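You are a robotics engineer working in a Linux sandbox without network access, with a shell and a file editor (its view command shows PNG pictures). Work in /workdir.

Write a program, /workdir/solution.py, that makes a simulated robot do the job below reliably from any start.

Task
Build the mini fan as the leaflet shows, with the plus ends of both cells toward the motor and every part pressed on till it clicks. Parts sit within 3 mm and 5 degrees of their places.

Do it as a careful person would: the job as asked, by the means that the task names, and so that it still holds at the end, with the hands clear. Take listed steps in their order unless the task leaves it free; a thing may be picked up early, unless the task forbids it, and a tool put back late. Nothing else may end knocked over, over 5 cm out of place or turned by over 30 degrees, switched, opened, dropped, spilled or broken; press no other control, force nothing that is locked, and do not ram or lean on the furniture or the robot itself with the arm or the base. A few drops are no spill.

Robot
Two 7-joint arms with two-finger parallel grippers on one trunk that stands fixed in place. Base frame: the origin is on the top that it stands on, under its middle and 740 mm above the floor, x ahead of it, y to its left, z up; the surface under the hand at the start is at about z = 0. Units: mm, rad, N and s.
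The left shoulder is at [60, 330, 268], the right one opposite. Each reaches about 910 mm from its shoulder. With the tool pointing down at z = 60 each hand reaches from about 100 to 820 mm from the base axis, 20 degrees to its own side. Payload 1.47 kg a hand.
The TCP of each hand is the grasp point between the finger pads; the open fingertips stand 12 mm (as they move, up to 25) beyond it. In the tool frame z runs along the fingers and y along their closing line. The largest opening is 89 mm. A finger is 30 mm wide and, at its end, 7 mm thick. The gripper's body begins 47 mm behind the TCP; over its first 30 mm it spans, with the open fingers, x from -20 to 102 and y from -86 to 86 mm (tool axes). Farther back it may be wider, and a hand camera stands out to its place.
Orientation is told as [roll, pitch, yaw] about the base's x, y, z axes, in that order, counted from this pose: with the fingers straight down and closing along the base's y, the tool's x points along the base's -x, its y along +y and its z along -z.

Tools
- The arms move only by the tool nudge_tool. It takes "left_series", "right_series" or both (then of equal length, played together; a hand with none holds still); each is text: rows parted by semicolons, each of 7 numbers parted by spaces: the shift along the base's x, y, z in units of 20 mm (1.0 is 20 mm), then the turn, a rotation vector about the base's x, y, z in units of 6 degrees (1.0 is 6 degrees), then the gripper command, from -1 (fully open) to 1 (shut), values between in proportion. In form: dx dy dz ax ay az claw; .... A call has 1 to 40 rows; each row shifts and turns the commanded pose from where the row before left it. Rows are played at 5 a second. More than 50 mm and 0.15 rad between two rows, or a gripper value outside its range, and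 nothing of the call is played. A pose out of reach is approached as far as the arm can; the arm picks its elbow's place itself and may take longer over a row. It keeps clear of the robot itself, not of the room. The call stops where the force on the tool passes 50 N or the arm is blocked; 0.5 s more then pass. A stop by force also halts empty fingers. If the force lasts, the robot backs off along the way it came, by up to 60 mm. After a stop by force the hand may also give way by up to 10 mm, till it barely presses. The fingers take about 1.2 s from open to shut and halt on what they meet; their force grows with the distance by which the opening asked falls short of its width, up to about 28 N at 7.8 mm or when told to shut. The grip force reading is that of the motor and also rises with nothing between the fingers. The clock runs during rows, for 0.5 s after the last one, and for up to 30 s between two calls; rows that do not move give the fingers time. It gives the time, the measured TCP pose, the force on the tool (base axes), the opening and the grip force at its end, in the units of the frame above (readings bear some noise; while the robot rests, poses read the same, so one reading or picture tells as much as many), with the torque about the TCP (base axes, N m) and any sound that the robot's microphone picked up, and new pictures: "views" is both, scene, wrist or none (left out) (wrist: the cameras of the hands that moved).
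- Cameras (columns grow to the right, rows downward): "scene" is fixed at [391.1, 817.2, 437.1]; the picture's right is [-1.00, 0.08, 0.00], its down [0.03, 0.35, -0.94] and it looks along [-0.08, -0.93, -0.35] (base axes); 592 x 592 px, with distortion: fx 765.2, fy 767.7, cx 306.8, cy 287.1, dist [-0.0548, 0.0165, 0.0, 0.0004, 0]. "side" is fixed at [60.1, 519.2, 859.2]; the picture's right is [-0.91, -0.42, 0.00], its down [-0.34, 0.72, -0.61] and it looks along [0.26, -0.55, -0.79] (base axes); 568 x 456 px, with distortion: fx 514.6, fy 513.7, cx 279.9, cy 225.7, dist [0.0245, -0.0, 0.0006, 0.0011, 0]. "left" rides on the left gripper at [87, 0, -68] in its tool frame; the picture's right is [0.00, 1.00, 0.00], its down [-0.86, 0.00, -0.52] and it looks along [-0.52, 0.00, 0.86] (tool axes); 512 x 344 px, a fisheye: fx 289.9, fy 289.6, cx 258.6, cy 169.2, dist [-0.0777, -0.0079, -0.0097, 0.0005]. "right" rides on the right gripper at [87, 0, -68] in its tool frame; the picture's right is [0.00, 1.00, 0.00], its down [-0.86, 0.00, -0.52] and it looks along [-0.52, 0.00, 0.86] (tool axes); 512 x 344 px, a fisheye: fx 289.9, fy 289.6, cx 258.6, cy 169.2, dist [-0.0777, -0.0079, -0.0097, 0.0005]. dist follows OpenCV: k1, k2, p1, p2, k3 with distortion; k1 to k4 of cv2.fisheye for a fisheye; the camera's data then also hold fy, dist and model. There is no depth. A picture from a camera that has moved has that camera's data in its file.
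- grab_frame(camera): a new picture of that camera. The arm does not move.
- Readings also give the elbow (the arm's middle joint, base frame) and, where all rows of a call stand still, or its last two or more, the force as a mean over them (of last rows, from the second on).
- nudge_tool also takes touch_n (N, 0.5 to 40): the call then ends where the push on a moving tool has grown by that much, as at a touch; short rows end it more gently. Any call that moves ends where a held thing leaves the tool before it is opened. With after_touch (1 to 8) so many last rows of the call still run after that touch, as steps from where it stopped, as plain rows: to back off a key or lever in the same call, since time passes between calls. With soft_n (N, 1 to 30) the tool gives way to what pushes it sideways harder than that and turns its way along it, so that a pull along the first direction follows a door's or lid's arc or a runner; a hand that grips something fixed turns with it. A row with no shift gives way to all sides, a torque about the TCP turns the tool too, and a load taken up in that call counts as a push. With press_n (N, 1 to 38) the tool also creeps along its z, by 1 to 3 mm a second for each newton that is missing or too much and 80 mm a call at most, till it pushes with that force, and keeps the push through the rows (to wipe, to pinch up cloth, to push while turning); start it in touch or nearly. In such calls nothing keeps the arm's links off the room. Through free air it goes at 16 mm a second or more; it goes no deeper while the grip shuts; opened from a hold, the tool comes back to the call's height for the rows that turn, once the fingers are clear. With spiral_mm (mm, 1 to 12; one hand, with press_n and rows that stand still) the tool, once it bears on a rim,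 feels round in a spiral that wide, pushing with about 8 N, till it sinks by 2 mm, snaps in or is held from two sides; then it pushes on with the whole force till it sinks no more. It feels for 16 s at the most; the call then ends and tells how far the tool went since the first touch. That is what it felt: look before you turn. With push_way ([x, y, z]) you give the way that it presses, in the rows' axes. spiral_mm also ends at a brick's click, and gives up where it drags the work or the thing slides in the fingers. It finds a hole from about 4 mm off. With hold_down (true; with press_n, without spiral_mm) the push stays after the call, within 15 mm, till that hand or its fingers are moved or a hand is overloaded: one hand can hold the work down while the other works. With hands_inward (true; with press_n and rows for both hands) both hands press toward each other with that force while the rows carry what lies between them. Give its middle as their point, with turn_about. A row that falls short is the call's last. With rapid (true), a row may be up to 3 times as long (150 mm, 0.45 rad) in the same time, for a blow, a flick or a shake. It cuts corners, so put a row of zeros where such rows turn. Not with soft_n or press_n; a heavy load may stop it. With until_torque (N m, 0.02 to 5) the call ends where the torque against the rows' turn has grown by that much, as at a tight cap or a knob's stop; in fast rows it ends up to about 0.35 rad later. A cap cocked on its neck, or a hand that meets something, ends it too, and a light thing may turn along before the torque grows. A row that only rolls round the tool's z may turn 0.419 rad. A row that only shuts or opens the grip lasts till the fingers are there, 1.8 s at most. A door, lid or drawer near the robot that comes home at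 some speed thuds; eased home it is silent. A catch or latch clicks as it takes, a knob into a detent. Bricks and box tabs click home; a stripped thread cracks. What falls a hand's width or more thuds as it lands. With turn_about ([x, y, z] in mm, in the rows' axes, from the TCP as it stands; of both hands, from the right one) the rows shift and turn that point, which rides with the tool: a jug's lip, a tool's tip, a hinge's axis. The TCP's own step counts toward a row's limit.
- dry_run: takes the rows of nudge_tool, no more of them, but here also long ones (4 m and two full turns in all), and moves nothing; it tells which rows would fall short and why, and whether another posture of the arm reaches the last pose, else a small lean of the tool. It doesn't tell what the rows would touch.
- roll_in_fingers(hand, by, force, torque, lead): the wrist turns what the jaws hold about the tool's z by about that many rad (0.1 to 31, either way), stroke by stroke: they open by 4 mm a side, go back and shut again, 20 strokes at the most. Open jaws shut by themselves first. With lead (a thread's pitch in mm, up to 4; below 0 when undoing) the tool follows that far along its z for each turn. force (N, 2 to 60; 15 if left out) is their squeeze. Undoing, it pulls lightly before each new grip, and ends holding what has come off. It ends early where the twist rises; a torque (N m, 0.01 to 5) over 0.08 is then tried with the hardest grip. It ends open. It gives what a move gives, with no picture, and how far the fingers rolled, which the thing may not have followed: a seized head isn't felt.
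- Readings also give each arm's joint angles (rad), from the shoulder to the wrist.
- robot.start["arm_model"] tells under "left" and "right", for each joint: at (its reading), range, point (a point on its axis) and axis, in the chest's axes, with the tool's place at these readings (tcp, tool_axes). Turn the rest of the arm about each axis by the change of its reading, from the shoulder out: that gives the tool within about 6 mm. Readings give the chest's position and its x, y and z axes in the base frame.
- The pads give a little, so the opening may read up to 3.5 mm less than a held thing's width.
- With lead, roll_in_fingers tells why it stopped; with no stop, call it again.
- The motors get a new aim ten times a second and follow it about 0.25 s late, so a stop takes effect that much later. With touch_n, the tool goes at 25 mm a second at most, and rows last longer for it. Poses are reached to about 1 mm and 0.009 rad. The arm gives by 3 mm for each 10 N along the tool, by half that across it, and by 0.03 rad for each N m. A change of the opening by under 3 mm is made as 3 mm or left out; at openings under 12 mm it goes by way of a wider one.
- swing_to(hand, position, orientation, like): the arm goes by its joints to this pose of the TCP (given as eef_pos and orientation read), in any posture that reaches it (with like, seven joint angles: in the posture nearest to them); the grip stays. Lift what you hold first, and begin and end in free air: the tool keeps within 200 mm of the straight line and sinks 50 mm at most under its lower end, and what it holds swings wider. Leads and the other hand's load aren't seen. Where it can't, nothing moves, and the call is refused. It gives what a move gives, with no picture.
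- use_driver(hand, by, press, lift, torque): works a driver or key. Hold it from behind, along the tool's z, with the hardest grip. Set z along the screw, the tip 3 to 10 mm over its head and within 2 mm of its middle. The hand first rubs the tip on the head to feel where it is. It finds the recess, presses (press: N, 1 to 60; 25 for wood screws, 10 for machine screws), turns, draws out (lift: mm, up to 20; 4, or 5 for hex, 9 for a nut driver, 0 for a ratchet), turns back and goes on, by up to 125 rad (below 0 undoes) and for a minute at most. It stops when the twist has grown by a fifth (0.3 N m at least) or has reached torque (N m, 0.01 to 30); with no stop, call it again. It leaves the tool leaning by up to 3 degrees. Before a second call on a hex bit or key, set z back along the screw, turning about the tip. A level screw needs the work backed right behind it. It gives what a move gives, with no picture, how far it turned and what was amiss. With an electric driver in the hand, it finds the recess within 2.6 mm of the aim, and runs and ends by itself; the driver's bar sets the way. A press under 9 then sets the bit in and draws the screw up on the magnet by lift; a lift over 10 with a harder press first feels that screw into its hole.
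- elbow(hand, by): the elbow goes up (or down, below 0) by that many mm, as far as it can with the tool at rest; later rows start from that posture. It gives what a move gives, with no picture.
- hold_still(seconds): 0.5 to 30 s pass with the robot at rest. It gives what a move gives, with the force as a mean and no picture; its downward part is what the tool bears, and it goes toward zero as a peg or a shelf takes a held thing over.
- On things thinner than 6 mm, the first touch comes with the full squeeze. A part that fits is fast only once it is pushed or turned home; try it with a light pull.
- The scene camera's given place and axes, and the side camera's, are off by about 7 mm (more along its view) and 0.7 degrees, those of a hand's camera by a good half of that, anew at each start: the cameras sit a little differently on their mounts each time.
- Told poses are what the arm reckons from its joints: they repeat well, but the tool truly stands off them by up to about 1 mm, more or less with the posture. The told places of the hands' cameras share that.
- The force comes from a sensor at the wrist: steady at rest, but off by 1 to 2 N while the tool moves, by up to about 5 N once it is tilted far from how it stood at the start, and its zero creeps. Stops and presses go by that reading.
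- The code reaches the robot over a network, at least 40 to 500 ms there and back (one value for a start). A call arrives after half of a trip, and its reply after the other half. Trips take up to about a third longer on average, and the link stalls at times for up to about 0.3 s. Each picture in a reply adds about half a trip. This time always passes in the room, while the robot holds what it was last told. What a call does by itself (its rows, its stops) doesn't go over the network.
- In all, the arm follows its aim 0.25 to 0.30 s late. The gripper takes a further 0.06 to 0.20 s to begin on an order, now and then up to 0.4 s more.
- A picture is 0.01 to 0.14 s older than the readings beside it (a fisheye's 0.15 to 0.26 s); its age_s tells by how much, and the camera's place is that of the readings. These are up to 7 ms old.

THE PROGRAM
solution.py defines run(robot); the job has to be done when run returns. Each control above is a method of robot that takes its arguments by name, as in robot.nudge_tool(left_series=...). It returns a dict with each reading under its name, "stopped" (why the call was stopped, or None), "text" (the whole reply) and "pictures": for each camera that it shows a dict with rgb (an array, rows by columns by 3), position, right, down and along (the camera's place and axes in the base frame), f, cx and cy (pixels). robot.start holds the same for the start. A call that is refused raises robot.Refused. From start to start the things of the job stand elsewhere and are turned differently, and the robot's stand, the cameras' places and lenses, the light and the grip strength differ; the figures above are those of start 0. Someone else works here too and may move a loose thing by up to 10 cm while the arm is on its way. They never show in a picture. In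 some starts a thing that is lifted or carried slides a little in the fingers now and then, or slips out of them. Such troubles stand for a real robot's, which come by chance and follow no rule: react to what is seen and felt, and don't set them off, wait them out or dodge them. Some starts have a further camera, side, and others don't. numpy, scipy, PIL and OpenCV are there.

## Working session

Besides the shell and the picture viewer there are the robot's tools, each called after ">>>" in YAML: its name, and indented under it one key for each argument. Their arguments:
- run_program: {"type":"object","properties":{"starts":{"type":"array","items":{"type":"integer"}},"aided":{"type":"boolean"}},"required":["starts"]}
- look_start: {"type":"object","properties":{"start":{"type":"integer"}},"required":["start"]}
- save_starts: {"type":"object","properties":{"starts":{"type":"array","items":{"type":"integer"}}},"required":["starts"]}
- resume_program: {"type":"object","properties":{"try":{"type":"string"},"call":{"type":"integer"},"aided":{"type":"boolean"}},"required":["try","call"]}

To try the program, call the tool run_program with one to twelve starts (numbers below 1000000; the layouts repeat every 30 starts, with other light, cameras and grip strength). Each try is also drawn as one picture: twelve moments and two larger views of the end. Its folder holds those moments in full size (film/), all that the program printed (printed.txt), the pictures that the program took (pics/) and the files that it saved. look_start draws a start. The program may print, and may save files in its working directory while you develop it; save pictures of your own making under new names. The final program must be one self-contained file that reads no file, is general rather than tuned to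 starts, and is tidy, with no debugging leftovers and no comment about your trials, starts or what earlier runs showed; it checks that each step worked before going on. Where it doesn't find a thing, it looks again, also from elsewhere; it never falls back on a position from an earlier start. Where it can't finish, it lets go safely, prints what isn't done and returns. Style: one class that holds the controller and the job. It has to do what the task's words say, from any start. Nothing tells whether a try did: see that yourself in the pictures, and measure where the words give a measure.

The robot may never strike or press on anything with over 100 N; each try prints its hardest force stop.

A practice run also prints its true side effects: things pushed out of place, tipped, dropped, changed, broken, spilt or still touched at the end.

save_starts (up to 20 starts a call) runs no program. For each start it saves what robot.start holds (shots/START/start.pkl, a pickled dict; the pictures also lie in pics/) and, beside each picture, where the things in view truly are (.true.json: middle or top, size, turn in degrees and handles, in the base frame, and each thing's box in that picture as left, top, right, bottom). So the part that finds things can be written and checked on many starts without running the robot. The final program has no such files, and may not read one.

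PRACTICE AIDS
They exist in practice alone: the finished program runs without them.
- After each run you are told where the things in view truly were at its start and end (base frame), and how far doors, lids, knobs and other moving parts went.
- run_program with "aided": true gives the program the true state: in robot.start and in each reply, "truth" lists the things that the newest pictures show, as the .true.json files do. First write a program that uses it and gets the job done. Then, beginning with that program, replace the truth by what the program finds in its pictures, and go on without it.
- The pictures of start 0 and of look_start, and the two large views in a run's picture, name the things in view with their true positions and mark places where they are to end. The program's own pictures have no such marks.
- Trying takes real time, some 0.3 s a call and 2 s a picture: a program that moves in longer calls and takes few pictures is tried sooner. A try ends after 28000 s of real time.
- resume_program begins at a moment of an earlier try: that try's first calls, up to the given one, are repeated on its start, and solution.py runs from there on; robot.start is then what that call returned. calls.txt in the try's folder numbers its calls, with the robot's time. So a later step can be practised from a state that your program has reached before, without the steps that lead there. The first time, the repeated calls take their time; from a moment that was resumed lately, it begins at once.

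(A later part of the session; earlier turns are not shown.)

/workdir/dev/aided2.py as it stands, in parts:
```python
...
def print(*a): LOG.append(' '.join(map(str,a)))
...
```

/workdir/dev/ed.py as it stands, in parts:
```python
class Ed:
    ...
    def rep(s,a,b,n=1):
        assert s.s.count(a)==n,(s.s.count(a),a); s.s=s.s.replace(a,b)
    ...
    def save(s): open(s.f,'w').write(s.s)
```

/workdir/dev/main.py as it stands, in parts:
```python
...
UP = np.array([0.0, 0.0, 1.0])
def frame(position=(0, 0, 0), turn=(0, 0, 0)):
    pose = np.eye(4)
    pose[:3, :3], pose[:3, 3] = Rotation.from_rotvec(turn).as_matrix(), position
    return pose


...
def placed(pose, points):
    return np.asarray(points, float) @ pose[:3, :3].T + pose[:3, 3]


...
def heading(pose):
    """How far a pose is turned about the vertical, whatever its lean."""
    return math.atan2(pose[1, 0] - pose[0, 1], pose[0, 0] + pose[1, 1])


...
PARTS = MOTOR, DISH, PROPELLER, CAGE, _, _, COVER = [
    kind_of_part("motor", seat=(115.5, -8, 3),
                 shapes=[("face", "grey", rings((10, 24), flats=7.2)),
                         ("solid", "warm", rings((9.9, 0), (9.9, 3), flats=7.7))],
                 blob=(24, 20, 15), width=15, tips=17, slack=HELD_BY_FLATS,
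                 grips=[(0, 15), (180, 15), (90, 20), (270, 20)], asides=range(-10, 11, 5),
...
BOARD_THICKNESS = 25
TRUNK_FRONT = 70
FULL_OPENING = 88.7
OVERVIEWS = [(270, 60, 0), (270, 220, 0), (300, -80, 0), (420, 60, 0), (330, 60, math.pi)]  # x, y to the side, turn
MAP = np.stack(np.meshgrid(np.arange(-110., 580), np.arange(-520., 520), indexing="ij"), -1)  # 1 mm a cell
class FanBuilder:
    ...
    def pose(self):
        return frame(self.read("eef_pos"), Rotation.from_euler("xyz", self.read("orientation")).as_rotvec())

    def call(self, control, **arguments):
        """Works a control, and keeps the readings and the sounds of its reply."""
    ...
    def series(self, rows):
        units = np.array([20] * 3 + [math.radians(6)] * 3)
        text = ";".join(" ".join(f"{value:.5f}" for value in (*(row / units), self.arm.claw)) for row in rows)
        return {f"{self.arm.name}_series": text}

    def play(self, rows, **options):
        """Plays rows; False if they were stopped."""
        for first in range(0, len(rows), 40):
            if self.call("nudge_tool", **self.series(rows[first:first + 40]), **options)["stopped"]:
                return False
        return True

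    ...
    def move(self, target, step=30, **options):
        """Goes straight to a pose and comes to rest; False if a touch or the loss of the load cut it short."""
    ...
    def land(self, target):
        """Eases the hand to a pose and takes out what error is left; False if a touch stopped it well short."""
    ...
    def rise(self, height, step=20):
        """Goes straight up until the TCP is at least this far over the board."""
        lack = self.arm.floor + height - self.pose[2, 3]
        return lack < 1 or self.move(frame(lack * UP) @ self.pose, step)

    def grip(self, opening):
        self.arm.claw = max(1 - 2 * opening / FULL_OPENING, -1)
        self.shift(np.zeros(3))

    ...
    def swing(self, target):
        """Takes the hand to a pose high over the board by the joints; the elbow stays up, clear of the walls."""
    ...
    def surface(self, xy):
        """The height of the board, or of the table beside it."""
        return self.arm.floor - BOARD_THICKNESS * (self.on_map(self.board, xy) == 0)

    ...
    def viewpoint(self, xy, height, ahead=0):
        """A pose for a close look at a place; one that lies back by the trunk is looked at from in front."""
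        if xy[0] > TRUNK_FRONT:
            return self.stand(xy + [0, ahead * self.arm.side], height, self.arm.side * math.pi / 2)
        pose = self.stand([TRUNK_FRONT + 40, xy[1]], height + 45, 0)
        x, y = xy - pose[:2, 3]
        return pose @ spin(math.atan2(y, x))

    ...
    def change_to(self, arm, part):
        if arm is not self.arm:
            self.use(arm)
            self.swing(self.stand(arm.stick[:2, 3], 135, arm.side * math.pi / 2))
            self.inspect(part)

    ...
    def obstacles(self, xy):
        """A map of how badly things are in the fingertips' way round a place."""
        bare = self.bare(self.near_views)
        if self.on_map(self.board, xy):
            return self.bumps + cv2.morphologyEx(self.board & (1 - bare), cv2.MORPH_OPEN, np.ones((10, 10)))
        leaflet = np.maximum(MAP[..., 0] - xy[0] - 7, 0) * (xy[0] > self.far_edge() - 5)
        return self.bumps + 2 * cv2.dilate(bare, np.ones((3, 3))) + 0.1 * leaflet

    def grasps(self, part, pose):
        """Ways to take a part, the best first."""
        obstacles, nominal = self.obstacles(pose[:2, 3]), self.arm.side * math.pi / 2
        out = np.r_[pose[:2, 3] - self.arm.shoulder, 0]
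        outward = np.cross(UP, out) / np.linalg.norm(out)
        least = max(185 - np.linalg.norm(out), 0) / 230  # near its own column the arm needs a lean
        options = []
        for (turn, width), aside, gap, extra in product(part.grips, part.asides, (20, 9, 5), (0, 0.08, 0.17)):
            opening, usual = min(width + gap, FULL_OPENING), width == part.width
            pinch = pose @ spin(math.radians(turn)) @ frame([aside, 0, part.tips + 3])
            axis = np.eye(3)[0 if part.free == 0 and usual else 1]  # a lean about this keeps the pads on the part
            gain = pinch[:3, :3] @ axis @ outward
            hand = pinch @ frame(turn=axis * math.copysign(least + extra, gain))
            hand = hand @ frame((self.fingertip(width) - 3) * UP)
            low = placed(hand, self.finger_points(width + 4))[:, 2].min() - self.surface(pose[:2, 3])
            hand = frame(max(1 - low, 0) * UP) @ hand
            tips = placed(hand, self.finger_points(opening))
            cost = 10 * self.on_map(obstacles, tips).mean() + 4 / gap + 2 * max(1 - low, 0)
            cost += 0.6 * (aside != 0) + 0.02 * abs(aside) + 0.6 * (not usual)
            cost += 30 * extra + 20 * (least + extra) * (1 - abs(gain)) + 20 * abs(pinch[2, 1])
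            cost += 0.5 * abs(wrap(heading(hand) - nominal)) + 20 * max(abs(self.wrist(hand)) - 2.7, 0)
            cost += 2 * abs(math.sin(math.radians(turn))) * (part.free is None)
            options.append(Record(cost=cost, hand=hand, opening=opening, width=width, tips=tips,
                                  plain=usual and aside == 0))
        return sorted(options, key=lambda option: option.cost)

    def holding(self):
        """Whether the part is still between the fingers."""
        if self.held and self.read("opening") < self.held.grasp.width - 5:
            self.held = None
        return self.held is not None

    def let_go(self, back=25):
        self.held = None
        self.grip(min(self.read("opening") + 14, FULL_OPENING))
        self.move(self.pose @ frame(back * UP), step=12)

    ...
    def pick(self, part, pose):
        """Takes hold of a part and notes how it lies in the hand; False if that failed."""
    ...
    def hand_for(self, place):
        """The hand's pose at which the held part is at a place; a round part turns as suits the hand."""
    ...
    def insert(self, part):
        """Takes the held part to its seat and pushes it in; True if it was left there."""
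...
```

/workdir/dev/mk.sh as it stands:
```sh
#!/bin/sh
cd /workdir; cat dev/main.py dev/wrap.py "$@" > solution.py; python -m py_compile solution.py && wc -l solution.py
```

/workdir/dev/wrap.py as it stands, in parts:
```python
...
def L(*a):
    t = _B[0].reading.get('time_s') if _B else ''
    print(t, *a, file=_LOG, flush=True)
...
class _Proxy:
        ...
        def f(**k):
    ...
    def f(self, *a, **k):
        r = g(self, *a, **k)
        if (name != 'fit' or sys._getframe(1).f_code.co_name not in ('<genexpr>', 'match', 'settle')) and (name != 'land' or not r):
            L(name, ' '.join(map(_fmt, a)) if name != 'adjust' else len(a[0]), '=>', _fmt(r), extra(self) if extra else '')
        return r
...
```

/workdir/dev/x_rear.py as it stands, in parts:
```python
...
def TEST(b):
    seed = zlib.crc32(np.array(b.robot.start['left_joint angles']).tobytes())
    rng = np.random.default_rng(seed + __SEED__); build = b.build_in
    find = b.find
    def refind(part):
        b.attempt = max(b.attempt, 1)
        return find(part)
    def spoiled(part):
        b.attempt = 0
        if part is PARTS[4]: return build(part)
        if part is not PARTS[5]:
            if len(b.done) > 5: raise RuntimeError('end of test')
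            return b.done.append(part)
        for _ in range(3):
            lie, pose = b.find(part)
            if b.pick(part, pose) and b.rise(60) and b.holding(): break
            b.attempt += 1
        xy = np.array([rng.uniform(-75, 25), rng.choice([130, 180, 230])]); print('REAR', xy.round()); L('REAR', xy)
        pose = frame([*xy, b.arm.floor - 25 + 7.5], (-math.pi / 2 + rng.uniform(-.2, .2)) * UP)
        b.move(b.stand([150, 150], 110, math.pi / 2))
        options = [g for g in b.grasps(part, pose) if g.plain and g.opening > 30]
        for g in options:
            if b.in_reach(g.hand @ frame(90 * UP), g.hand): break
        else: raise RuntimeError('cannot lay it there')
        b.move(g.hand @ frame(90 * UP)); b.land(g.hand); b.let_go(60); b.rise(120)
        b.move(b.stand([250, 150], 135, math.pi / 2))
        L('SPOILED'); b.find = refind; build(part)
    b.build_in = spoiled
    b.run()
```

```bash
cd /workdir && ls runs | tail -3 && cut -c1-330 runs/044_start138/printed.txt; cmp dev/main.py dev/main_v043.py && echo same; tail -5 solution.py
```

```text
043_start146
043_start147
044_start138
[[-1.000e+00  1.000e-02 -1.000e-02  1.103e+02]
 [-1.000e-02 -1.000e+00 -0.000e+00  5.310e+01]
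 [-1.000e-02  0.000e+00  1.000e+00  1.452e+02]
 [ 0.000e+00  0.000e+00  0.000e+00  1.000e+00]] [ 0.984 -0.607  0.421  2.794  0.288  0.932  1.168]
    [57. 48. 26.] [0. 0. 1.] left hand would fall short: row 3 (row 3: the arm would meet the robot's body; short by 37.0 mm and 0.0 rad; no clear posture reaches the last pose from here)
    [63. 48. 26.] [0.29 0.04 0.96] every row is in reach
270 -12 ['X', 'X', 'X', 'ok', 'ok', 'ok', 'ok']
    [45. 46. 26.] [0. 0. 1.] left hand would fall short: row 3 (row 3: the arm would meet the robot's body; short by 37.0 mm and 0.0 rad; no clear posture reaches the last pose from here)
    [51. 47. 26.] [0.29 0.04 0.96] left hand would fall short: row 3 (row 3: the arm would meet the robot's body; short by 34.0 mm and 0.0 rad; no clear posture reaches the last pose from here)
270 0 ['X', 'X', 'X', 'X', 'X', 'X', 'X']
    [33. 44. 26.] [0. 0. 1.] left hand would fall short: row 2, 3 (row 2: the arm would meet the robot's body; short by 15.0 mm and 0.017 rad; no clear posture reaches the last pose from here)
    [39. 45. 26.] [0.29 0.04 0.96] left hand would fall short: row 3 (row 3: the arm would meet the robot's body; short by 37.0 mm and 0.0 rad; no clear posture reaches the last pose from here)
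270 12 ['X', 'X', 'X', 'X', 'X', 'X', 'X']
    [43. 58. 28.] [0. 0. 1.] left hand would fall short: row 4 (row 4: the arm would meet the robot's body; short by 34.0 mm and 0.0 rad; no clear posture reaches the last pose from here)
    [50. 59. 30.] [0.29 0.04 0.96] left hand would fall short: row 5 (row 5: the arm would meet the robot's body; short by 20.0 mm and 0.0 rad; no clear posture reaches the last pose from here; it does with the tool turned by [-0.07, 0.524, 0.0] rad about the base axes)
0 -12 ['X', 'X', 'X', 'X', 'X', 'X', 'ok']
    [45. 46. 28.] [0. 0. 1.] left hand would fall short: row 3, 4 (row 3: the arm would meet the robot's body; short by 10.0 mm and 0.175 rad; no clear posture reaches the last pose from here)
    [51. 47. 30.] [0.29 0.04 0.96] left hand would fall short: row 4, 5 (row 4: the arm would meet the robot's body; short by 3.0 mm and 0.07 rad; no clear posture reaches the last pose from here)
0 0 ['X', 'X', 'X', 'X', 'X', 'X', 'ok']
    [47. 34. 28.] [0. 0. 1.] left hand would fall short: row 3, 4 (row 3: the arm would meet the robot's body; short by 19.0 mm and 0.332 rad; no clear posture reaches the last pose from here)
    [53. 35. 30.] [0.29 0.04 0.96] left hand would fall short: row 4, 5 (row 4: the arm would meet the robot's body; short by 11.0 mm and 0.227 rad; no clear posture reaches the last pose from here)
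0 12 ['X', 'X', 'X', 'X', 'X', 'X', 'X']
    [47. 34. 28.] [0. 0. 1.] left hand would fall short: row 2, 3, 4 (row 2: the arm would meet the robot's body; short by 10.0 mm and 0.14 rad; no clear posture reaches the last pose from here)
    [53. 35. 30.] [0.29 0.04 0.96] left hand would fall short: row 3, 4 (row 3: the arm would meet the robot's body; short by 21.0 mm and 0.349 rad; no clear posture reaches the last pose from here)
180 -12 ['X', 'X', 'X', 'X', 'X', 'X', 'X']
    [45. 46. 28.] [0. 0. 1.] left hand would fall short: row 2, 3, 4 (row 2: the arm would meet the robot's body; short by 8.0 mm and 0.105 rad; no clear posture reaches the last pose from here)
    [51. 47. 30.] [0.29 0.04 0.96] left hand would fall short: row 3, 4 (row 3: the arm would meet the robot's body; short by 15.0 mm and 0.262 rad; no clear posture reaches the last pose from here)
180 0 ['X', 'X', 'X', 'X', 'X', 'X', 'ok']
    [43. 58. 28.] [0. 0. 1.] left hand would fall short: row 2, 3, 4 (row 2: the arm would meet the robot's body; short by 7.0 mm and 0.105 rad; no clear posture reaches the last pose from here)
    [50. 59. 30.] [0.29 0.04 0.96] left hand would fall short: row 4 (row 4: the arm would meet the robot's body; short by 20.0 mm and 0.0 rad; no clear posture reaches the last pose from here; it does with the tool turned by [-0.07, 0.524, 0.0] rad about the base axes)
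180 12 ['X', 'X', 'X', 'X', 'X', 'X', 'ok']
same
                b.arm.claw = 1 - 2 * (width + 9) / FULL_OPENING
                t = dry(hand @ frame(45 * UP), hand)
                out.append('X' if 'fall short' in t else 'ok')
                if lean in (0, 0.3): print('   ', hand[:3, 3].round(), hand[:3, 2].round(2), t.replace('\n', ' | ')[:420])
            print(turn, aside, out)
```

```bash
cd /workdir && cat dev/ed.py && python - <<'E'
import sys; sys.path.insert(0,'dev')
from ed import Ed
e=Ed()
e.rep('''        out = np.r_[pose[:2, 3] - self.arm.shoulder, 0]
        outward = np.cross(UP, out) / np.linalg.norm(out)
        least = max(185 - np.linalg.norm(out), 0) / 230  # near its own column the arm needs a lean
        options = []
''','''        least, outward = self.lean(pose[:2, 3])
        options = []
''')
e.rep('''            axis = np.eye(3)[0 if part.free == 0 and usual else 1]  # a lean about this keeps the pads on the part
            gain = pinch[:3, :3] @ axis @ outward
''','''            gains = outward @ pinch[:3, :3]
            rolls = part.free == 0 and usual and abs(gains[0]) > abs(gains[1]) and least < 0.25
            axis, gain = np.eye(3)[1 - rolls], gains[1 - rolls]  # a lean about this keeps the pads on the part
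''')
e.rep('''    def grasps(self, part, pose):
''','''    def lean(self, xy):
        """How far, and about which axis, a hand at a place must lean away from its column or the trunk's post."""
        near, out = max((clear - math.dist(xy, post), tuple(xy - post))
                        for post, clear in ((self.arm.shoulder, 185), (np.zeros(2), 140)))
        return max(near, 0) / 230, np.cross(UP, [*out, 0]) / math.hypot(*out)

    def grasps(self, part, pose):
''')
e.rep('''        return self.bumps + 2 * cv2.dilate(bare, np.ones((3, 3))) + 0.1 * leaflet
''','''        post = np.maximum(POST_RADIUS + 20 - np.linalg.norm(MAP, axis=2), 0)
        return self.bumps + 2 * cv2.dilate(bare, np.ones((3, 3))) + 0.1 * (leaflet + post)
''')
e.rep('''TRUNK_FRONT = 70
''','''TRUNK_FRONT, POST_RADIUS = 70, 40
''')
e.save()
E
cat > /tmp/x_post.py <<'E'

def run(robot):
    b = FanBuilder(robot)
    b.arm = b.arms[0]
    b.board[310:610, 300:800] = 1
    b.bare = lambda views: b.board
    for x, y, yaw in ((45, 46, -82), (47, 0, -90), (35, 55, -55), (0, 80, -90), (-50, 90, -90), (-50, 130, -90), (-80, 180, -90),
                      (0, 229, -90), (-46, 231, -90), (-80, 231, -90), (60, 235, -90), (110, 275, -115), (131, 330, -90)):
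        xy = np.array([x, y], float)
        b.swing(b.viewpoint(xy, 120, 55)); b.move(b.viewpoint(xy, 75))
        cell = frame([x, y, 7], math.radians(yaw) * UP)
        last = ''
        for n, g in enumerate(b.grasps(PARTS[4], cell)[:120]):
            b.arm.claw = 1 - 2 * g.opening / FULL_OPENING
            rows = [row for s, e in ((b.pose, g.hand @ frame(45 * UP)), (g.hand @ frame(45 * UP), g.hand)) for row in b.rows(s, e, 60, 0.6)]
            t = b.call("dry_run", **b.series(rows))["text"]
            if n == 0: last = t
            if 'fall short' not in t:
                print((x, y), 'rank', n, 'width', g.width, g.opening, g.hand[:3, 3].round(), g.hand[:3, 2].round(2), round(math.degrees(heading(g.hand))), round(g.cost, 1)); break
        else:
            print((x, y), 'NONE', last[:300])
        b.arm.claw = -1
E
cat dev/main.py /tmp/x_post.py > solution.py; python -m py_compile solution.py
```

```text
class Ed:
    def __init__(s,f='/workdir/dev/main.py'): s.f=f; s.s=open(f).read()
    def rep(s,a,b,n=1):
        assert s.s.count(a)==n,(s.s.count(a),a); s.s=s.s.replace(a,b)
    def between(s,a,b,new):
        i=s.s.index(a); j=s.s.index(b,i); s.s=s.s[:i]+new+s.s[j:]
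    def save(s): open(s.f,'w').write(s.s)
```

>>> resume_program:
  try: "043_start138"
  call: 413

```text
start 138: the program ran to its end; ended at 608 s after 603 calls; force stops 0; side effects: none; picture: runs/045_start138/film.png
truly, at the start (base frame, mm): fan motor middle [280.0, -145.0, 42.0], turned -90.0 degrees; guard dish middle [285.0, -220.0, 31.0], turned -90.0 degrees; fan propeller middle [370.0, -140.0, 41.0], turned -90.0 degrees; guard cage middle [385.0, -220.0, 36.0], turned -90.0 degrees; blue cell middle [265.0, 230.0, 32.0], turned -90.0 degrees; blue cell middle [315.0, 230.0, 32.0], turned -90.0 degrees; battery cover middle [420.0, 230.0, 35.0], turned -90.0 degrees; fan stick middle [357.0, 45.0, 38.0], turned -90.0 degrees; mini fan board middle [350.0, 25.0, 21.0], turned -90.0 degrees; mini fan leaflet middle [617.0, 49.0, 133.0], turned -91.0 degrees
truly, at the end (base frame, mm): guard dish middle [352.0, -36.0, 47.0], turned -90.0 degrees; fan propeller middle [352.0, -36.0, 61.0], turned -90.0 degrees; guard cage middle [352.0, -36.0, 60.0], turned -90.0 degrees; blue cell middle [360.0, 52.0, 45.0], turned -90.0 degrees; blue cell middle [45.0, 46.0, 7.0], turned -82.0 degrees; battery cover middle [420.0, 230.0, 35.0], turned -90.0 degrees; fan stick middle [357.0, 46.0, 38.0], turned -90.0 degrees; mini fan board middle [350.0, 25.0, 21.0], turned -90.0 degrees; mini fan leaflet middle [617.0, 49.0, 133.0], turned -91.0 degrees
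(45, 46) rank 0 width 50 70 [63. 49. 27.] [0.32 0.04 0.95] 8 8.2
(47, 0) rank 1 width 50 70 [67.  0. 27.] [0.39 0.   0.92] 180 7.8
(35, 55) rank 6 width 50 70 [50. 65. 27.] [0.26 0.18 0.95] -145 6.3
(0, 80) NONE left hand would fall short: row 4, 5 (row 4: the arm would meet the robot's body; short by 5.0 mm and 0.052 rad; no clear posture reaches the last pose from here; it does with the tool turned by [-0.192, -0.175, 0.052] rad about the base axes)
(-50, 90) NONE left hand would fall short: row 3, 4 (row 3: the arm would meet the robot's body; short by 36.0 mm and 0.314 rad; another posture of the arm reaches the last pose)
(-50, 130) rank 4 width 14 34 [-50. 132.  28.] [-0.  0.  1.] 90 0.8
(-80, 180) rank 0 width 14 34 [-80. 180.  28.] [0. 0. 1.] 90 0.2
(0, 229) rank 0 width 14 34 [  0. 223.  29.] [ 0.   -0.29  0.96] 90 4.5
(-46, 231) rank 61 width 50 70 [-61. 231.  26.] [-0.17  0.    0.98] 0 3.4
(-80, 231) NONE left hand would fall short: row 6 (row 6: joint 1, 4 at its end (1 is at the shoulder); short by 30.0 mm and 0.0 rad; another posture of the arm reaches the last pose)
(60, 235) rank 0 width 14 34 [ 60. 227.  30.] [ 0.   -0.38  0.92] 90 6.2
(110, 275) NONE left hand would fall short: row 4 (row 4: the arm would meet the robot's body; short by 46.0 mm and 0.017 rad; no clear posture reaches the last pose from here)
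(131, 330) rank 3 width 50 70 [142. 330.  27.] [0.48 0.   0.88] 180 9.6
```

```bash
cd /workdir && cat dev/x_state.py; python - <<'E'
import sys; sys.path.insert(0,'dev')
from ed import Ed
e=Ed()
e.rep('''        post = np.maximum(POST_RADIUS + 20 - np.linalg.norm(MAP, axis=2), 0)
        return self.bumps + 2 * cv2.dilate(bare, np.ones((3, 3))) + 0.1 * (leaflet + post)
''','''        return self.bumps + 2 * cv2.dilate(bare, np.ones((3, 3))) + 0.1 * leaflet
''')
e.rep('''TRUNK_FRONT, POST_RADIUS = 70, 40
''','''TRUNK_FRONT = 70  # the trunk's post stands at the origin
CAMERA = (-87, 0, 68)  # in the hand's frame
''')
e.rep('''            cost += 2 * abs(math.sin(math.radians(turn))) * (part.free is None)
''','''            cost += 2 * abs(math.sin(math.radians(turn))) * (part.free is None)
            cost += np.maximum(60 - np.hypot(*tips.T[:2]), 0).mean()
            cost += 0.1 * max(110 - np.hypot(*placed(hand, CAMERA)[:2]), 0)
''')
e.rep('''[:80]:''','''[:150]:''')
e.save()
E
grep -n "def grasps" -A34 dev/main.py; sed -n 285,312p runs/043_start138/calls.txt; ls runs/043_start138/pics | sed -n 1,20p
```

```text
def STATE(b):
    l, r = b.arms
    r.mount=np.array([0.6609105833564088, -0.48573461534285184, 6.923838602704063, -0.0007942637906697188, 0.001954326406418836, 0.002756744731014834]); r.floor=25.04; r.stick=frame([310.564,28.933,25.04],(-math.pi/2+0.0003)*UP); r.parked=True
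    l.mount=np.array([1.4298468831527684, -1.0221178508124715, 0.8170143559890893, -0.010559657841607223, 0.003083419621864803, -0.009542238087039653]); l.floor=25.34; l.stick=frame([309.093,28.9175,25.34],(-math.pi/2+0.00083)*UP)
    b.arm=l; b.done=[MOTOR]; b.board[120:480,240:780]=1
def TR(b):
    b.look(); return [(t['name'][-5:],t['centre'],t['yaw'],t['tilt']) for t in _PICS[-1]['truth'] if any(n in t['name'] for n in ('dish','motor','stick'))]
810:    def grasps(self, part, pose):
811-        """Ways to take a part, the best first."""
812-        obstacles, nominal = self.obstacles(pose[:2, 3]), self.arm.side * math.pi / 2
813-        least, outward = self.lean(pose[:2, 3])
814-        options = []
815-        for (turn, width), aside, gap, extra in product(part.grips, part.asides, (20, 9, 5), (0, 0.08, 0.17)):
816-            opening, usual = min(width + gap, FULL_OPENING), width == part.width
817-            pinch = pose @ spin(math.radians(turn)) @ frame([aside, 0, part.tips + 3])
818-            gains = outward @ pinch[:3, :3]
819-            rolls = part.free == 0 and usual and abs(gains[0]) > abs(gains[1]) and least < 0.25
820-            axis, gain = np.eye(3)[1 - rolls], gains[1 - rolls]  # a lean about this keeps the pads on the part
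821-            hand = pinch @ frame(turn=axis * math.copysign(least + extra, gain))
822-            hand = hand @ frame((self.fingertip(width) - 3) * UP)
823-            low = placed(hand, self.finger_points(width + 4))[:, 2].min() - self.surface(pose[:2, 3])
824-            hand = frame(max(1 - low, 0) * UP) @ hand
825-            tips = placed(hand, self.finger_points(opening))
826-            cost = 10 * self.on_map(obstacles, tips).mean() + 4 / gap + 2 * max(1 - low, 0)
827-            cost += 0.6 * (aside != 0) + 0.02 * abs(aside) + 0.6 * (not usual)
828-            cost += 30 * extra + 20 * (least + extra) * (1 - abs(gain)) + 20 * abs(pinch[2, 1])
829-            cost += 0.5 * abs(wrap(heading(hand) - nominal)) + 20 * max(abs(self.wrist(hand)) - 2.7, 0)
830-            cost += 2 * abs(math.sin(math.radians(turn))) * (part.free is None)
831-            cost += np.maximum(60 - np.hypot(*tips.T[:2]), 0).mean()
832-            cost += 0.1 * max(110 - np.hypot(*placed(hand, CAMERA)[:2]), 0)
833-            options.append(Record(cost=cost, hand=hand, opening=opening, width=width, tips=tips,
834-                                  plain=usual and aside == 0))
835-        return sorted(options, key=lambda option: option.cost)
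836-
837-    def holding(self):
838-        """Whether the part is still between the fingers."""
839-        if self.held and self.read("opening") < self.held.grasp.width - 5:
840-            self.held = None
841-        return self.held is not None
842-
843-    def let_go(self, back=25):
844-        self.held = None
285 337.0 s nudge_tool
286 338.2 s hold_still
287 338.3 s grab_frame
288 338.6 s dry_run
289 339.9 s nudge_tool
290 342.8 s nudge_tool
291 343.6 s nudge_tool
292 344.5 s nudge_tool
293 345.6 s hold_still
294 345.7 s grab_frame
295 347.2 s nudge_tool
296 348.3 s hold_still
297 348.4 s grab_frame
298 350.2 s nudge_tool
299 352.5 s nudge_tool
300 354.0 s nudge_tool
301 355.6 s nudge_tool
302 358.1 s swing_to
303 360.1 s nudge_tool
304 361.3 s hold_still
305 361.4 s grab_frame
306 363.6 s swing_to
307 364.8 s hold_still
308 364.9 s grab_frame
309 366.6 s nudge_tool
310 367.8 s hold_still
311 367.9 s grab_frame
312 368.3 s dry_run
000_left.json
000_left.png
000_right.json
000_right.png
000_scene.json
000_scene.png
000_side.json
000_side.png
010_left.json
010_left.png
031_left.json
031_left.png
034_left.json
034_left.png
038_left.json
038_left.png
041_left.json
041_left.png
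045_left.json
045_left.png
```

```bash
cd /workdir && cat > dev/x_rear2.py <<'E'

# practice only: rolls a cell off the board toward the trunk, then fits it
import zlib
def TEST(b):
    seed = zlib.crc32(np.array(b.robot.start['left_joint angles']).tobytes())
    rng = np.random.default_rng(seed + __SEED__); build = b.build_in
    find = b.find
    def refind(part):
        b.attempt = max(b.attempt, 1)
        return find(part)
    def spoiled(part):
        b.attempt = 0
        if part is not PARTS[4]:
            if len(b.done) > 4: raise RuntimeError('end of test')
            if part is MOTOR: b.change_to(b.arms[0], part)
            return b.done.append(part)
        for k in range(2):
            for _ in range(3):
                lie, pose = b.find(part)
                if b.pick(part, pose) and b.rise(60) and b.holding(): break
                b.attempt += 1
            break
        near = MAP[b.board > 0][:, 0].min()
        y = rng.choice(__YS__) + rng.uniform(-12, 12); print('ROLL', round(y)); L('ROLL', y)
        hand = b.hand_for(frame([near - 32, y, b.arm.floor - 25 + 7.5], heading(b.arm.stick) * UP))
        b.move(frame(70 * UP) @ hand); b.land(hand); b.let_go(30)
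        b.grip(0); b.move(frame([20, 0, 30]) @ hand); b.land(frame([20, 0, 2]) @ hand)
        v = rng.uniform(10, 20)
        b.play([np.r_[-v, 0, 0, 0, 0, 0]] * 2 + [np.zeros(6)] * 2); b.rise(120); b.call('hold_still', seconds=6)
        b.grip(FULL_OPENING)
        # the other cell is hidden from the search, so that the rolled one is taken
        sight = b.sight
        def only(part, view):
            found = sight(part, view)
            return [f for f in found if b.surface(f.xy) < b.arm.floor] if not state else found
        state = []; down = b.set_down
        def set_down(): state.append(1); down()
        b.sight, b.set_down = only, set_down
        L('SPOILED'); b.find = refind; build(part)
    b.build_in = spoiled
    b.run()
E
sed -e "s/__YS__/[10, 40, 55, 215, 230]/; s/__SEED__/1/" dev/x_rear2.py > /tmp/x.py; dev/mk.sh /tmp/x.py
```

```text
1218 solution.py
```

>>> run_program:
  starts: [100,101,102,103,104,105,106,107,108,109]
  aided: true

```text
start 100: the program ran to its end; ended at 297 s after 207 calls; force stops 0; side effects: none; picture: runs/046_start100/film.png
truly, at the start (base frame, mm): fan motor middle [280.0, -195.0, 42.0], turned -90.0 degrees; guard dish middle [285.0, -270.0, 31.0], turned -90.0 degrees; fan propeller middle [370.0, -190.0, 41.0], turned -90.0 degrees; guard cage middle [385.0, -270.0, 36.0], turned -90.0 degrees; blue cell middle [265.0, 180.0, 32.0], turned -90.0 degrees; blue cell middle [315.0, 180.0, 32.0], turned -90.0 degrees; battery cover middle [420.0, 180.0, 35.0], turned -90.0 degrees; fan stick middle [358.0, -5.0, 38.0], turned -90.0 degrees; mini fan board middle [350.0, -25.0, 21.0], turned -90.0 degrees; mini fan leaflet middle [618.0, -61.0, 133.0], turned -88.0 degrees
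truly, at the end (base frame, mm): fan motor middle [280.0, -195.0, 42.0], turned -90.0 degrees; guard dish middle [285.0, -270.0, 31.0], turned -90.0 degrees; fan propeller middle [370.0, -190.0, 41.0], turned -90.0 degrees; guard cage middle [385.0, -270.0, 36.0], turned -90.0 degrees; blue cell middle [265.0, 180.0, 32.0], turned -90.0 degrees; blue cell middle [360.0, 2.0, 44.0], turned -90.0 degrees; battery cover middle [420.0, 180.0, 35.0], turned -90.0 degrees
ROLL 33
Stopped: end of test. Not fitted: second cell, cover

start 101: the program ran to its end; ended at 366 s after 259 calls; force stops 0; side effects: none; picture: runs/046_start101/film.png
truly, at the start (base frame, mm): fan motor middle [280.0, -145.0, 42.0], turned -90.0 degrees; guard dish middle [285.0, -220.0, 31.0], turned -90.0 degrees; fan propeller middle [370.0, -140.0, 41.0], turned -90.0 degrees; guard cage middle [385.0, -220.0, 36.0], turned -90.0 degrees; blue cell middle [265.0, 230.0, 32.0], turned -90.0 degrees; blue cell middle [315.0, 230.0, 32.0], turned -90.0 degrees; battery cover middle [420.0, 230.0, 35.0], turned -90.0 degrees; fan stick middle [357.0, 45.0, 38.0], turned -90.0 degrees; mini fan board middle [350.0, 25.0, 21.0], turned -90.0 degrees; mini fan leaflet middle [613.0, 20.0, 133.0], turned -91.0 degrees
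truly, at the end (base frame, mm): fan motor middle [280.0, -145.0, 42.0], turned -90.0 degrees; guard dish middle [285.0, -220.0, 31.0], turned -90.0 degrees; fan propeller middle [370.0, -140.0, 41.0], turned -90.0 degrees; guard cage middle [385.0, -220.0, 36.0], turned -90.0 degrees; blue cell middle [265.0, 230.0, 32.0], turned -90.0 degrees; blue cell middle [360.0, 52.0, 45.0], turned -90.0 degrees; battery cover middle [420.0, 230.0, 35.0], turned -90.0 degrees
ROLL 222
Stopped: end of test. Not fitted: second cell, cover

start 102: the program ran to its end; ended at 301 s after 230 calls; force stops 1, the hardest at 50 N; side effects: none; picture: runs/046_start102/film.png
truly, at the start (base frame, mm): fan motor middle [280.0, -145.0, 42.0], turned -90.0 degrees; guard dish middle [285.0, -220.0, 31.0], turned -90.0 degrees; fan propeller middle [370.0, -140.0, 41.0], turned -90.0 degrees; guard cage middle [385.0, -220.0, 36.0], turned -90.0 degrees; blue cell middle [265.0, 230.0, 32.0], turned -90.0 degrees; blue cell middle [315.0, 230.0, 32.0], turned -90.0 degrees; battery cover middle [420.0, 230.0, 35.0], turned -90.0 degrees; fan stick middle [357.0, 45.0, 38.0], turned -90.0 degrees; mini fan board middle [350.0, 25.0, 21.0], turned -90.0 degrees; mini fan leaflet middle [625.0, 76.0, 133.0], turned -89.0 degrees
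truly, at the end (base frame, mm): fan motor middle [280.0, -145.0, 42.0], turned -90.0 degrees; guard dish middle [285.0, -220.0, 31.0], turned -90.0 degrees; fan propeller middle [370.0, -140.0, 41.0], turned -90.0 degrees; guard cage middle [385.0, -220.0, 36.0], turned -90.0 degrees; blue cell middle [360.0, 52.0, 45.0], turned -90.0 degrees; blue cell middle [315.0, 230.0, 32.0], turned -90.0 degrees; battery cover middle [420.0, 230.0, 35.0], turned -90.0 degrees
ROLL 32
Stopped: end of test. Not fitted: second cell, cover

start 103: the program ran to its end; ended at 283 s after 197 calls; force stops 0; side effects: none; picture: runs/046_start103/film.png
truly, at the start (base frame, mm): fan motor middle [230.0, -145.0, 42.0], turned -90.0 degrees; guard dish middle [235.0, -220.0, 31.0], turned -90.0 degrees; fan propeller middle [320.0, -140.0, 41.0], turned -90.0 degrees; guard cage middle [335.0, -220.0, 36.0], turned -90.0 degrees; blue cell middle [215.0, 230.0, 32.0], turned -90.0 degrees; blue cell middle [265.0, 230.0, 32.0], turned -90.0 degrees; battery cover middle [370.0, 230.0, 35.0], turned -90.0 degrees; mini fan leaflet middle [571.0, 36.0, 133.0], turned -89.0 degrees; fan stick middle [307.0, 45.0, 38.0], turned -90.0 degrees; mini fan board middle [300.0, 25.0, 21.0], turned -90.0 degrees
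truly, at the end (base frame, mm): fan motor middle [230.0, -145.0, 42.0], turned -90.0 degrees; guard dish middle [235.0, -220.0, 31.0], turned -90.0 degrees; fan propeller middle [320.0, -140.0, 41.0], turned -90.0 degrees; guard cage middle [335.0, -220.0, 36.0], turned -90.0 degrees; blue cell middle [215.0, 230.0, 32.0], turned -90.0 degrees; blue cell middle [244.0, 227.0, 32.0], turned -90.0 degrees; battery cover middle [370.0, 230.0, 35.0], turned -90.0 degrees
ROLL 212
Stopped: the first cell was not found. Not fitted: first cell, second cell, cover

start 104: the program ran to its end; ended at 348 s after 286 calls; force stops 0; side effects: none; picture: runs/046_start104/film.png
truly, at the start (base frame, mm): fan motor middle [280.0, -145.0, 42.0], turned -90.0 degrees; guard dish middle [285.0, -220.0, 31.0], turned -90.0 degrees; fan propeller middle [370.0, -140.0, 41.0], turned -90.0 degrees; guard cage middle [385.0, -220.0, 36.0], turned -90.0 degrees; blue cell middle [265.0, 230.0, 32.0], turned -90.0 degrees; blue cell middle [315.0, 230.0, 32.0], turned -90.0 degrees; battery cover middle [420.0, 230.0, 35.0], turned -90.0 degrees; mini fan leaflet middle [619.0, 39.0, 133.0], turned -91.0 degrees; fan stick middle [357.0, 45.0, 38.0], turned -90.0 degrees; mini fan board middle [350.0, 25.0, 21.0], turned -90.0 degrees
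truly, at the end (base frame, mm): fan motor middle [280.0, -145.0, 42.0], turned -90.0 degrees; guard dish middle [285.0, -220.0, 31.0], turned -90.0 degrees; fan propeller middle [370.0, -140.0, 41.0], turned -90.0 degrees; guard cage middle [385.0, -220.0, 36.0], turned -90.0 degrees; blue cell middle [360.0, 52.0, 45.0], turned -90.0 degrees; blue cell middle [315.0, 230.0, 32.0], turned -90.0 degrees; battery cover middle [420.0, 230.0, 35.0], turned -90.0 degrees
ROLL 220
Stopped: end of test. Not fitted: second cell, cover

start 105: the program ran to its end; ended at 395 s after 309 calls; force stops 0; side effects: none; picture: runs/046_start105/film.png
truly, at the start (base frame, mm): fan motor middle [230.0, -95.0, 42.0], turned -90.0 degrees; guard dish middle [235.0, -170.0, 31.0], turned -90.0 degrees; fan propeller middle [320.0, -90.0, 41.0], turned -90.0 degrees; guard cage middle [335.0, -170.0, 36.0], turned -90.0 degrees; blue cell middle [215.0, 280.0, 32.0], turned -90.0 degrees; blue cell middle [265.0, 280.0, 32.0], turned -90.0 degrees; battery cover middle [370.0, 280.0, 35.0], turned -90.0 degrees; mini fan leaflet middle [566.0, 85.0, 133.0], turned -89.0 degrees; fan stick middle [307.0, 95.0, 38.0], turned -90.0 degrees; mini fan board middle [300.0, 75.0, 21.0], turned -90.0 degrees
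truly, at the end (base frame, mm): fan motor middle [230.0, -95.0, 42.0], turned -90.0 degrees; guard dish middle [235.0, -170.0, 31.0], turned -90.0 degrees; fan propeller middle [320.0, -90.0, 41.0], turned -90.0 degrees; guard cage middle [335.0, -170.0, 36.0], turned -90.0 degrees; blue cell middle [311.0, 101.0, 44.0], turned -91.0 degrees; blue cell middle [268.0, 210.0, 32.0], turned -89.0 degrees; battery cover middle [370.0, 280.0, 35.0], turned -90.0 degrees
ROLL 32
Stopped: end of test. Not fitted: second cell, cover

start 106: the program ran to its end; ended at 272 s after 213 calls; force stops 0; side effects: none; picture: runs/046_start106/film.png
truly, at the start (base frame, mm): fan motor middle [280.0, -145.0, 42.0], turned -90.0 degrees; guard dish middle [285.0, -220.0, 31.0], turned -90.0 degrees; fan propeller middle [370.0, -140.0, 41.0], turned -90.0 degrees; guard cage middle [385.0, -220.0, 36.0], turned -90.0 degrees; blue cell middle [265.0, 230.0, 32.0], turned -90.0 degrees; blue cell middle [315.0, 230.0, 32.0], turned -90.0 degrees; battery cover middle [420.0, 230.0, 35.0], turned -90.0 degrees; fan stick middle [357.0, 45.0, 38.0], turned -90.0 degrees; mini fan board middle [350.0, 25.0, 21.0], turned -90.0 degrees; mini fan leaflet middle [620.0, 63.0, 133.0], turned -91.0 degrees
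truly, at the end (base frame, mm): fan motor middle [280.0, -145.0, 42.0], turned -90.0 degrees; guard dish middle [285.0, -220.0, 31.0], turned -90.0 degrees; fan propeller middle [370.0, -140.0, 41.0], turned -90.0 degrees; guard cage middle [385.0, -220.0, 36.0], turned -90.0 degrees; blue cell middle [360.0, 52.0, 45.0], turned -90.0 degrees; blue cell middle [256.0, 161.0, 32.0], turned -90.0 degrees; battery cover middle [420.0, 230.0, 35.0], turned -90.0 degrees
ROLL 204
Stopped: end of test. Not fitted: second cell, cover

start 107: the program ran to its end; ended at 247 s after 186 calls; force stops 0; side effects: none; picture: runs/046_start107/film.png
truly, at the start (base frame, mm): fan motor middle [280.0, -145.0, 42.0], turned -90.0 degrees; guard dish middle [285.0, -220.0, 31.0], turned -90.0 degrees; fan propeller middle [370.0, -140.0, 41.0], turned -90.0 degrees; guard cage middle [385.0, -220.0, 36.0], turned -90.0 degrees; blue cell middle [265.0, 230.0, 32.0], turned -90.0 degrees; blue cell middle [315.0, 230.0, 32.0], turned -90.0 degrees; battery cover middle [420.0, 230.0, 35.0], turned -90.0 degrees; fan stick middle [357.0, 45.0, 38.0], turned -90.0 degrees; mini fan board middle [350.0, 25.0, 21.0], turned -90.0 degrees; mini fan leaflet middle [631.0, 63.0, 133.0], turned -91.0 degrees
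truly, at the end (base frame, mm): fan motor middle [280.0, -145.0, 42.0], turned -90.0 degrees; guard dish middle [285.0, -220.0, 31.0], turned -90.0 degrees; fan propeller middle [370.0, -140.0, 41.0], turned -90.0 degrees; guard cage middle [385.0, -220.0, 36.0], turned -90.0 degrees; blue cell middle [361.0, 51.0, 45.0], turned -90.0 degrees; blue cell middle [315.0, 230.0, 32.0], turned -90.0 degrees; battery cover middle [420.0, 230.0, 35.0], turned -90.0 degrees
ROLL 3
Stopped: end of test. Not fitted: second cell, cover

start 108: the program ran to its end; ended at 419 s after 290 calls; force stops 0; side effects: none; picture: runs/046_start108/film.png
truly, at the start (base frame, mm): fan motor middle [280.0, -145.0, 42.0], turned -90.0 degrees; guard dish middle [285.0, -220.0, 31.0], turned -90.0 degrees; fan propeller middle [370.0, -140.0, 41.0], turned -90.0 degrees; guard cage middle [385.0, -220.0, 36.0], turned -90.0 degrees; blue cell middle [265.0, 230.0, 32.0], turned -90.0 degrees; blue cell middle [315.0, 230.0, 32.0], turned -90.0 degrees; battery cover middle [420.0, 230.0, 35.0], turned -90.0 degrees; fan stick middle [357.0, 45.0, 38.0], turned -90.0 degrees; mini fan leaflet middle [617.0, 49.0, 133.0], turned -91.0 degrees; mini fan board middle [350.0, 25.0, 21.0], turned -90.0 degrees
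truly, at the end (base frame, mm): fan motor middle [280.0, -145.0, 42.0], turned -90.0 degrees; guard dish middle [285.0, -220.0, 31.0], turned -90.0 degrees; fan propeller middle [370.0, -140.0, 41.0], turned -90.0 degrees; guard cage middle [385.0, -220.0, 36.0], turned -90.0 degrees; blue cell middle [253.0, 166.0, 32.0], turned -89.0 degrees; blue cell middle [360.0, 51.0, 44.0], turned -89.0 degrees; battery cover middle [420.0, 230.0, 35.0], turned -90.0 degrees
ROLL 227
Stopped: end of test. Not fitted: second cell, cover

start 109: the program ran to its end; ended at 247 s after 199 calls; force stops 0; side effects: none; picture: runs/046_start109/film.png
truly, at the start (base frame, mm): fan motor middle [280.0, -145.0, 42.0], turned -90.0 degrees; guard dish middle [285.0, -220.0, 31.0], turned -90.0 degrees; fan propeller middle [370.0, -140.0, 41.0], turned -90.0 degrees; guard cage middle [385.0, -220.0, 36.0], turned -90.0 degrees; blue cell middle [265.0, 230.0, 32.0], turned -90.0 degrees; blue cell middle [315.0, 230.0, 32.0], turned -90.0 degrees; battery cover middle [420.0, 230.0, 35.0], turned -90.0 degrees; fan stick middle [357.0, 45.0, 38.0], turned -90.0 degrees; mini fan board middle [350.0, 25.0, 21.0], turned -90.0 degrees; mini fan leaflet middle [615.0, -14.0, 133.0], turned -90.0 degrees
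truly, at the end (base frame, mm): fan motor middle [280.0, -145.0, 42.0], turned -90.0 degrees; guard dish middle [285.0, -220.0, 31.0], turned -90.0 degrees; fan propeller middle [370.0, -140.0, 41.0], turned -90.0 degrees; guard cage middle [385.0, -220.0, 36.0], turned -90.0 degrees; blue cell middle [265.0, 230.0, 32.0], turned -90.0 degrees; blue cell middle [359.0, 51.0, 44.0], turned -90.0 degrees; battery cover middle [420.0, 230.0, 35.0], turned -90.0 degrees
ROLL 59
Stopped: end of test. Not fitted: second cell, cover
```

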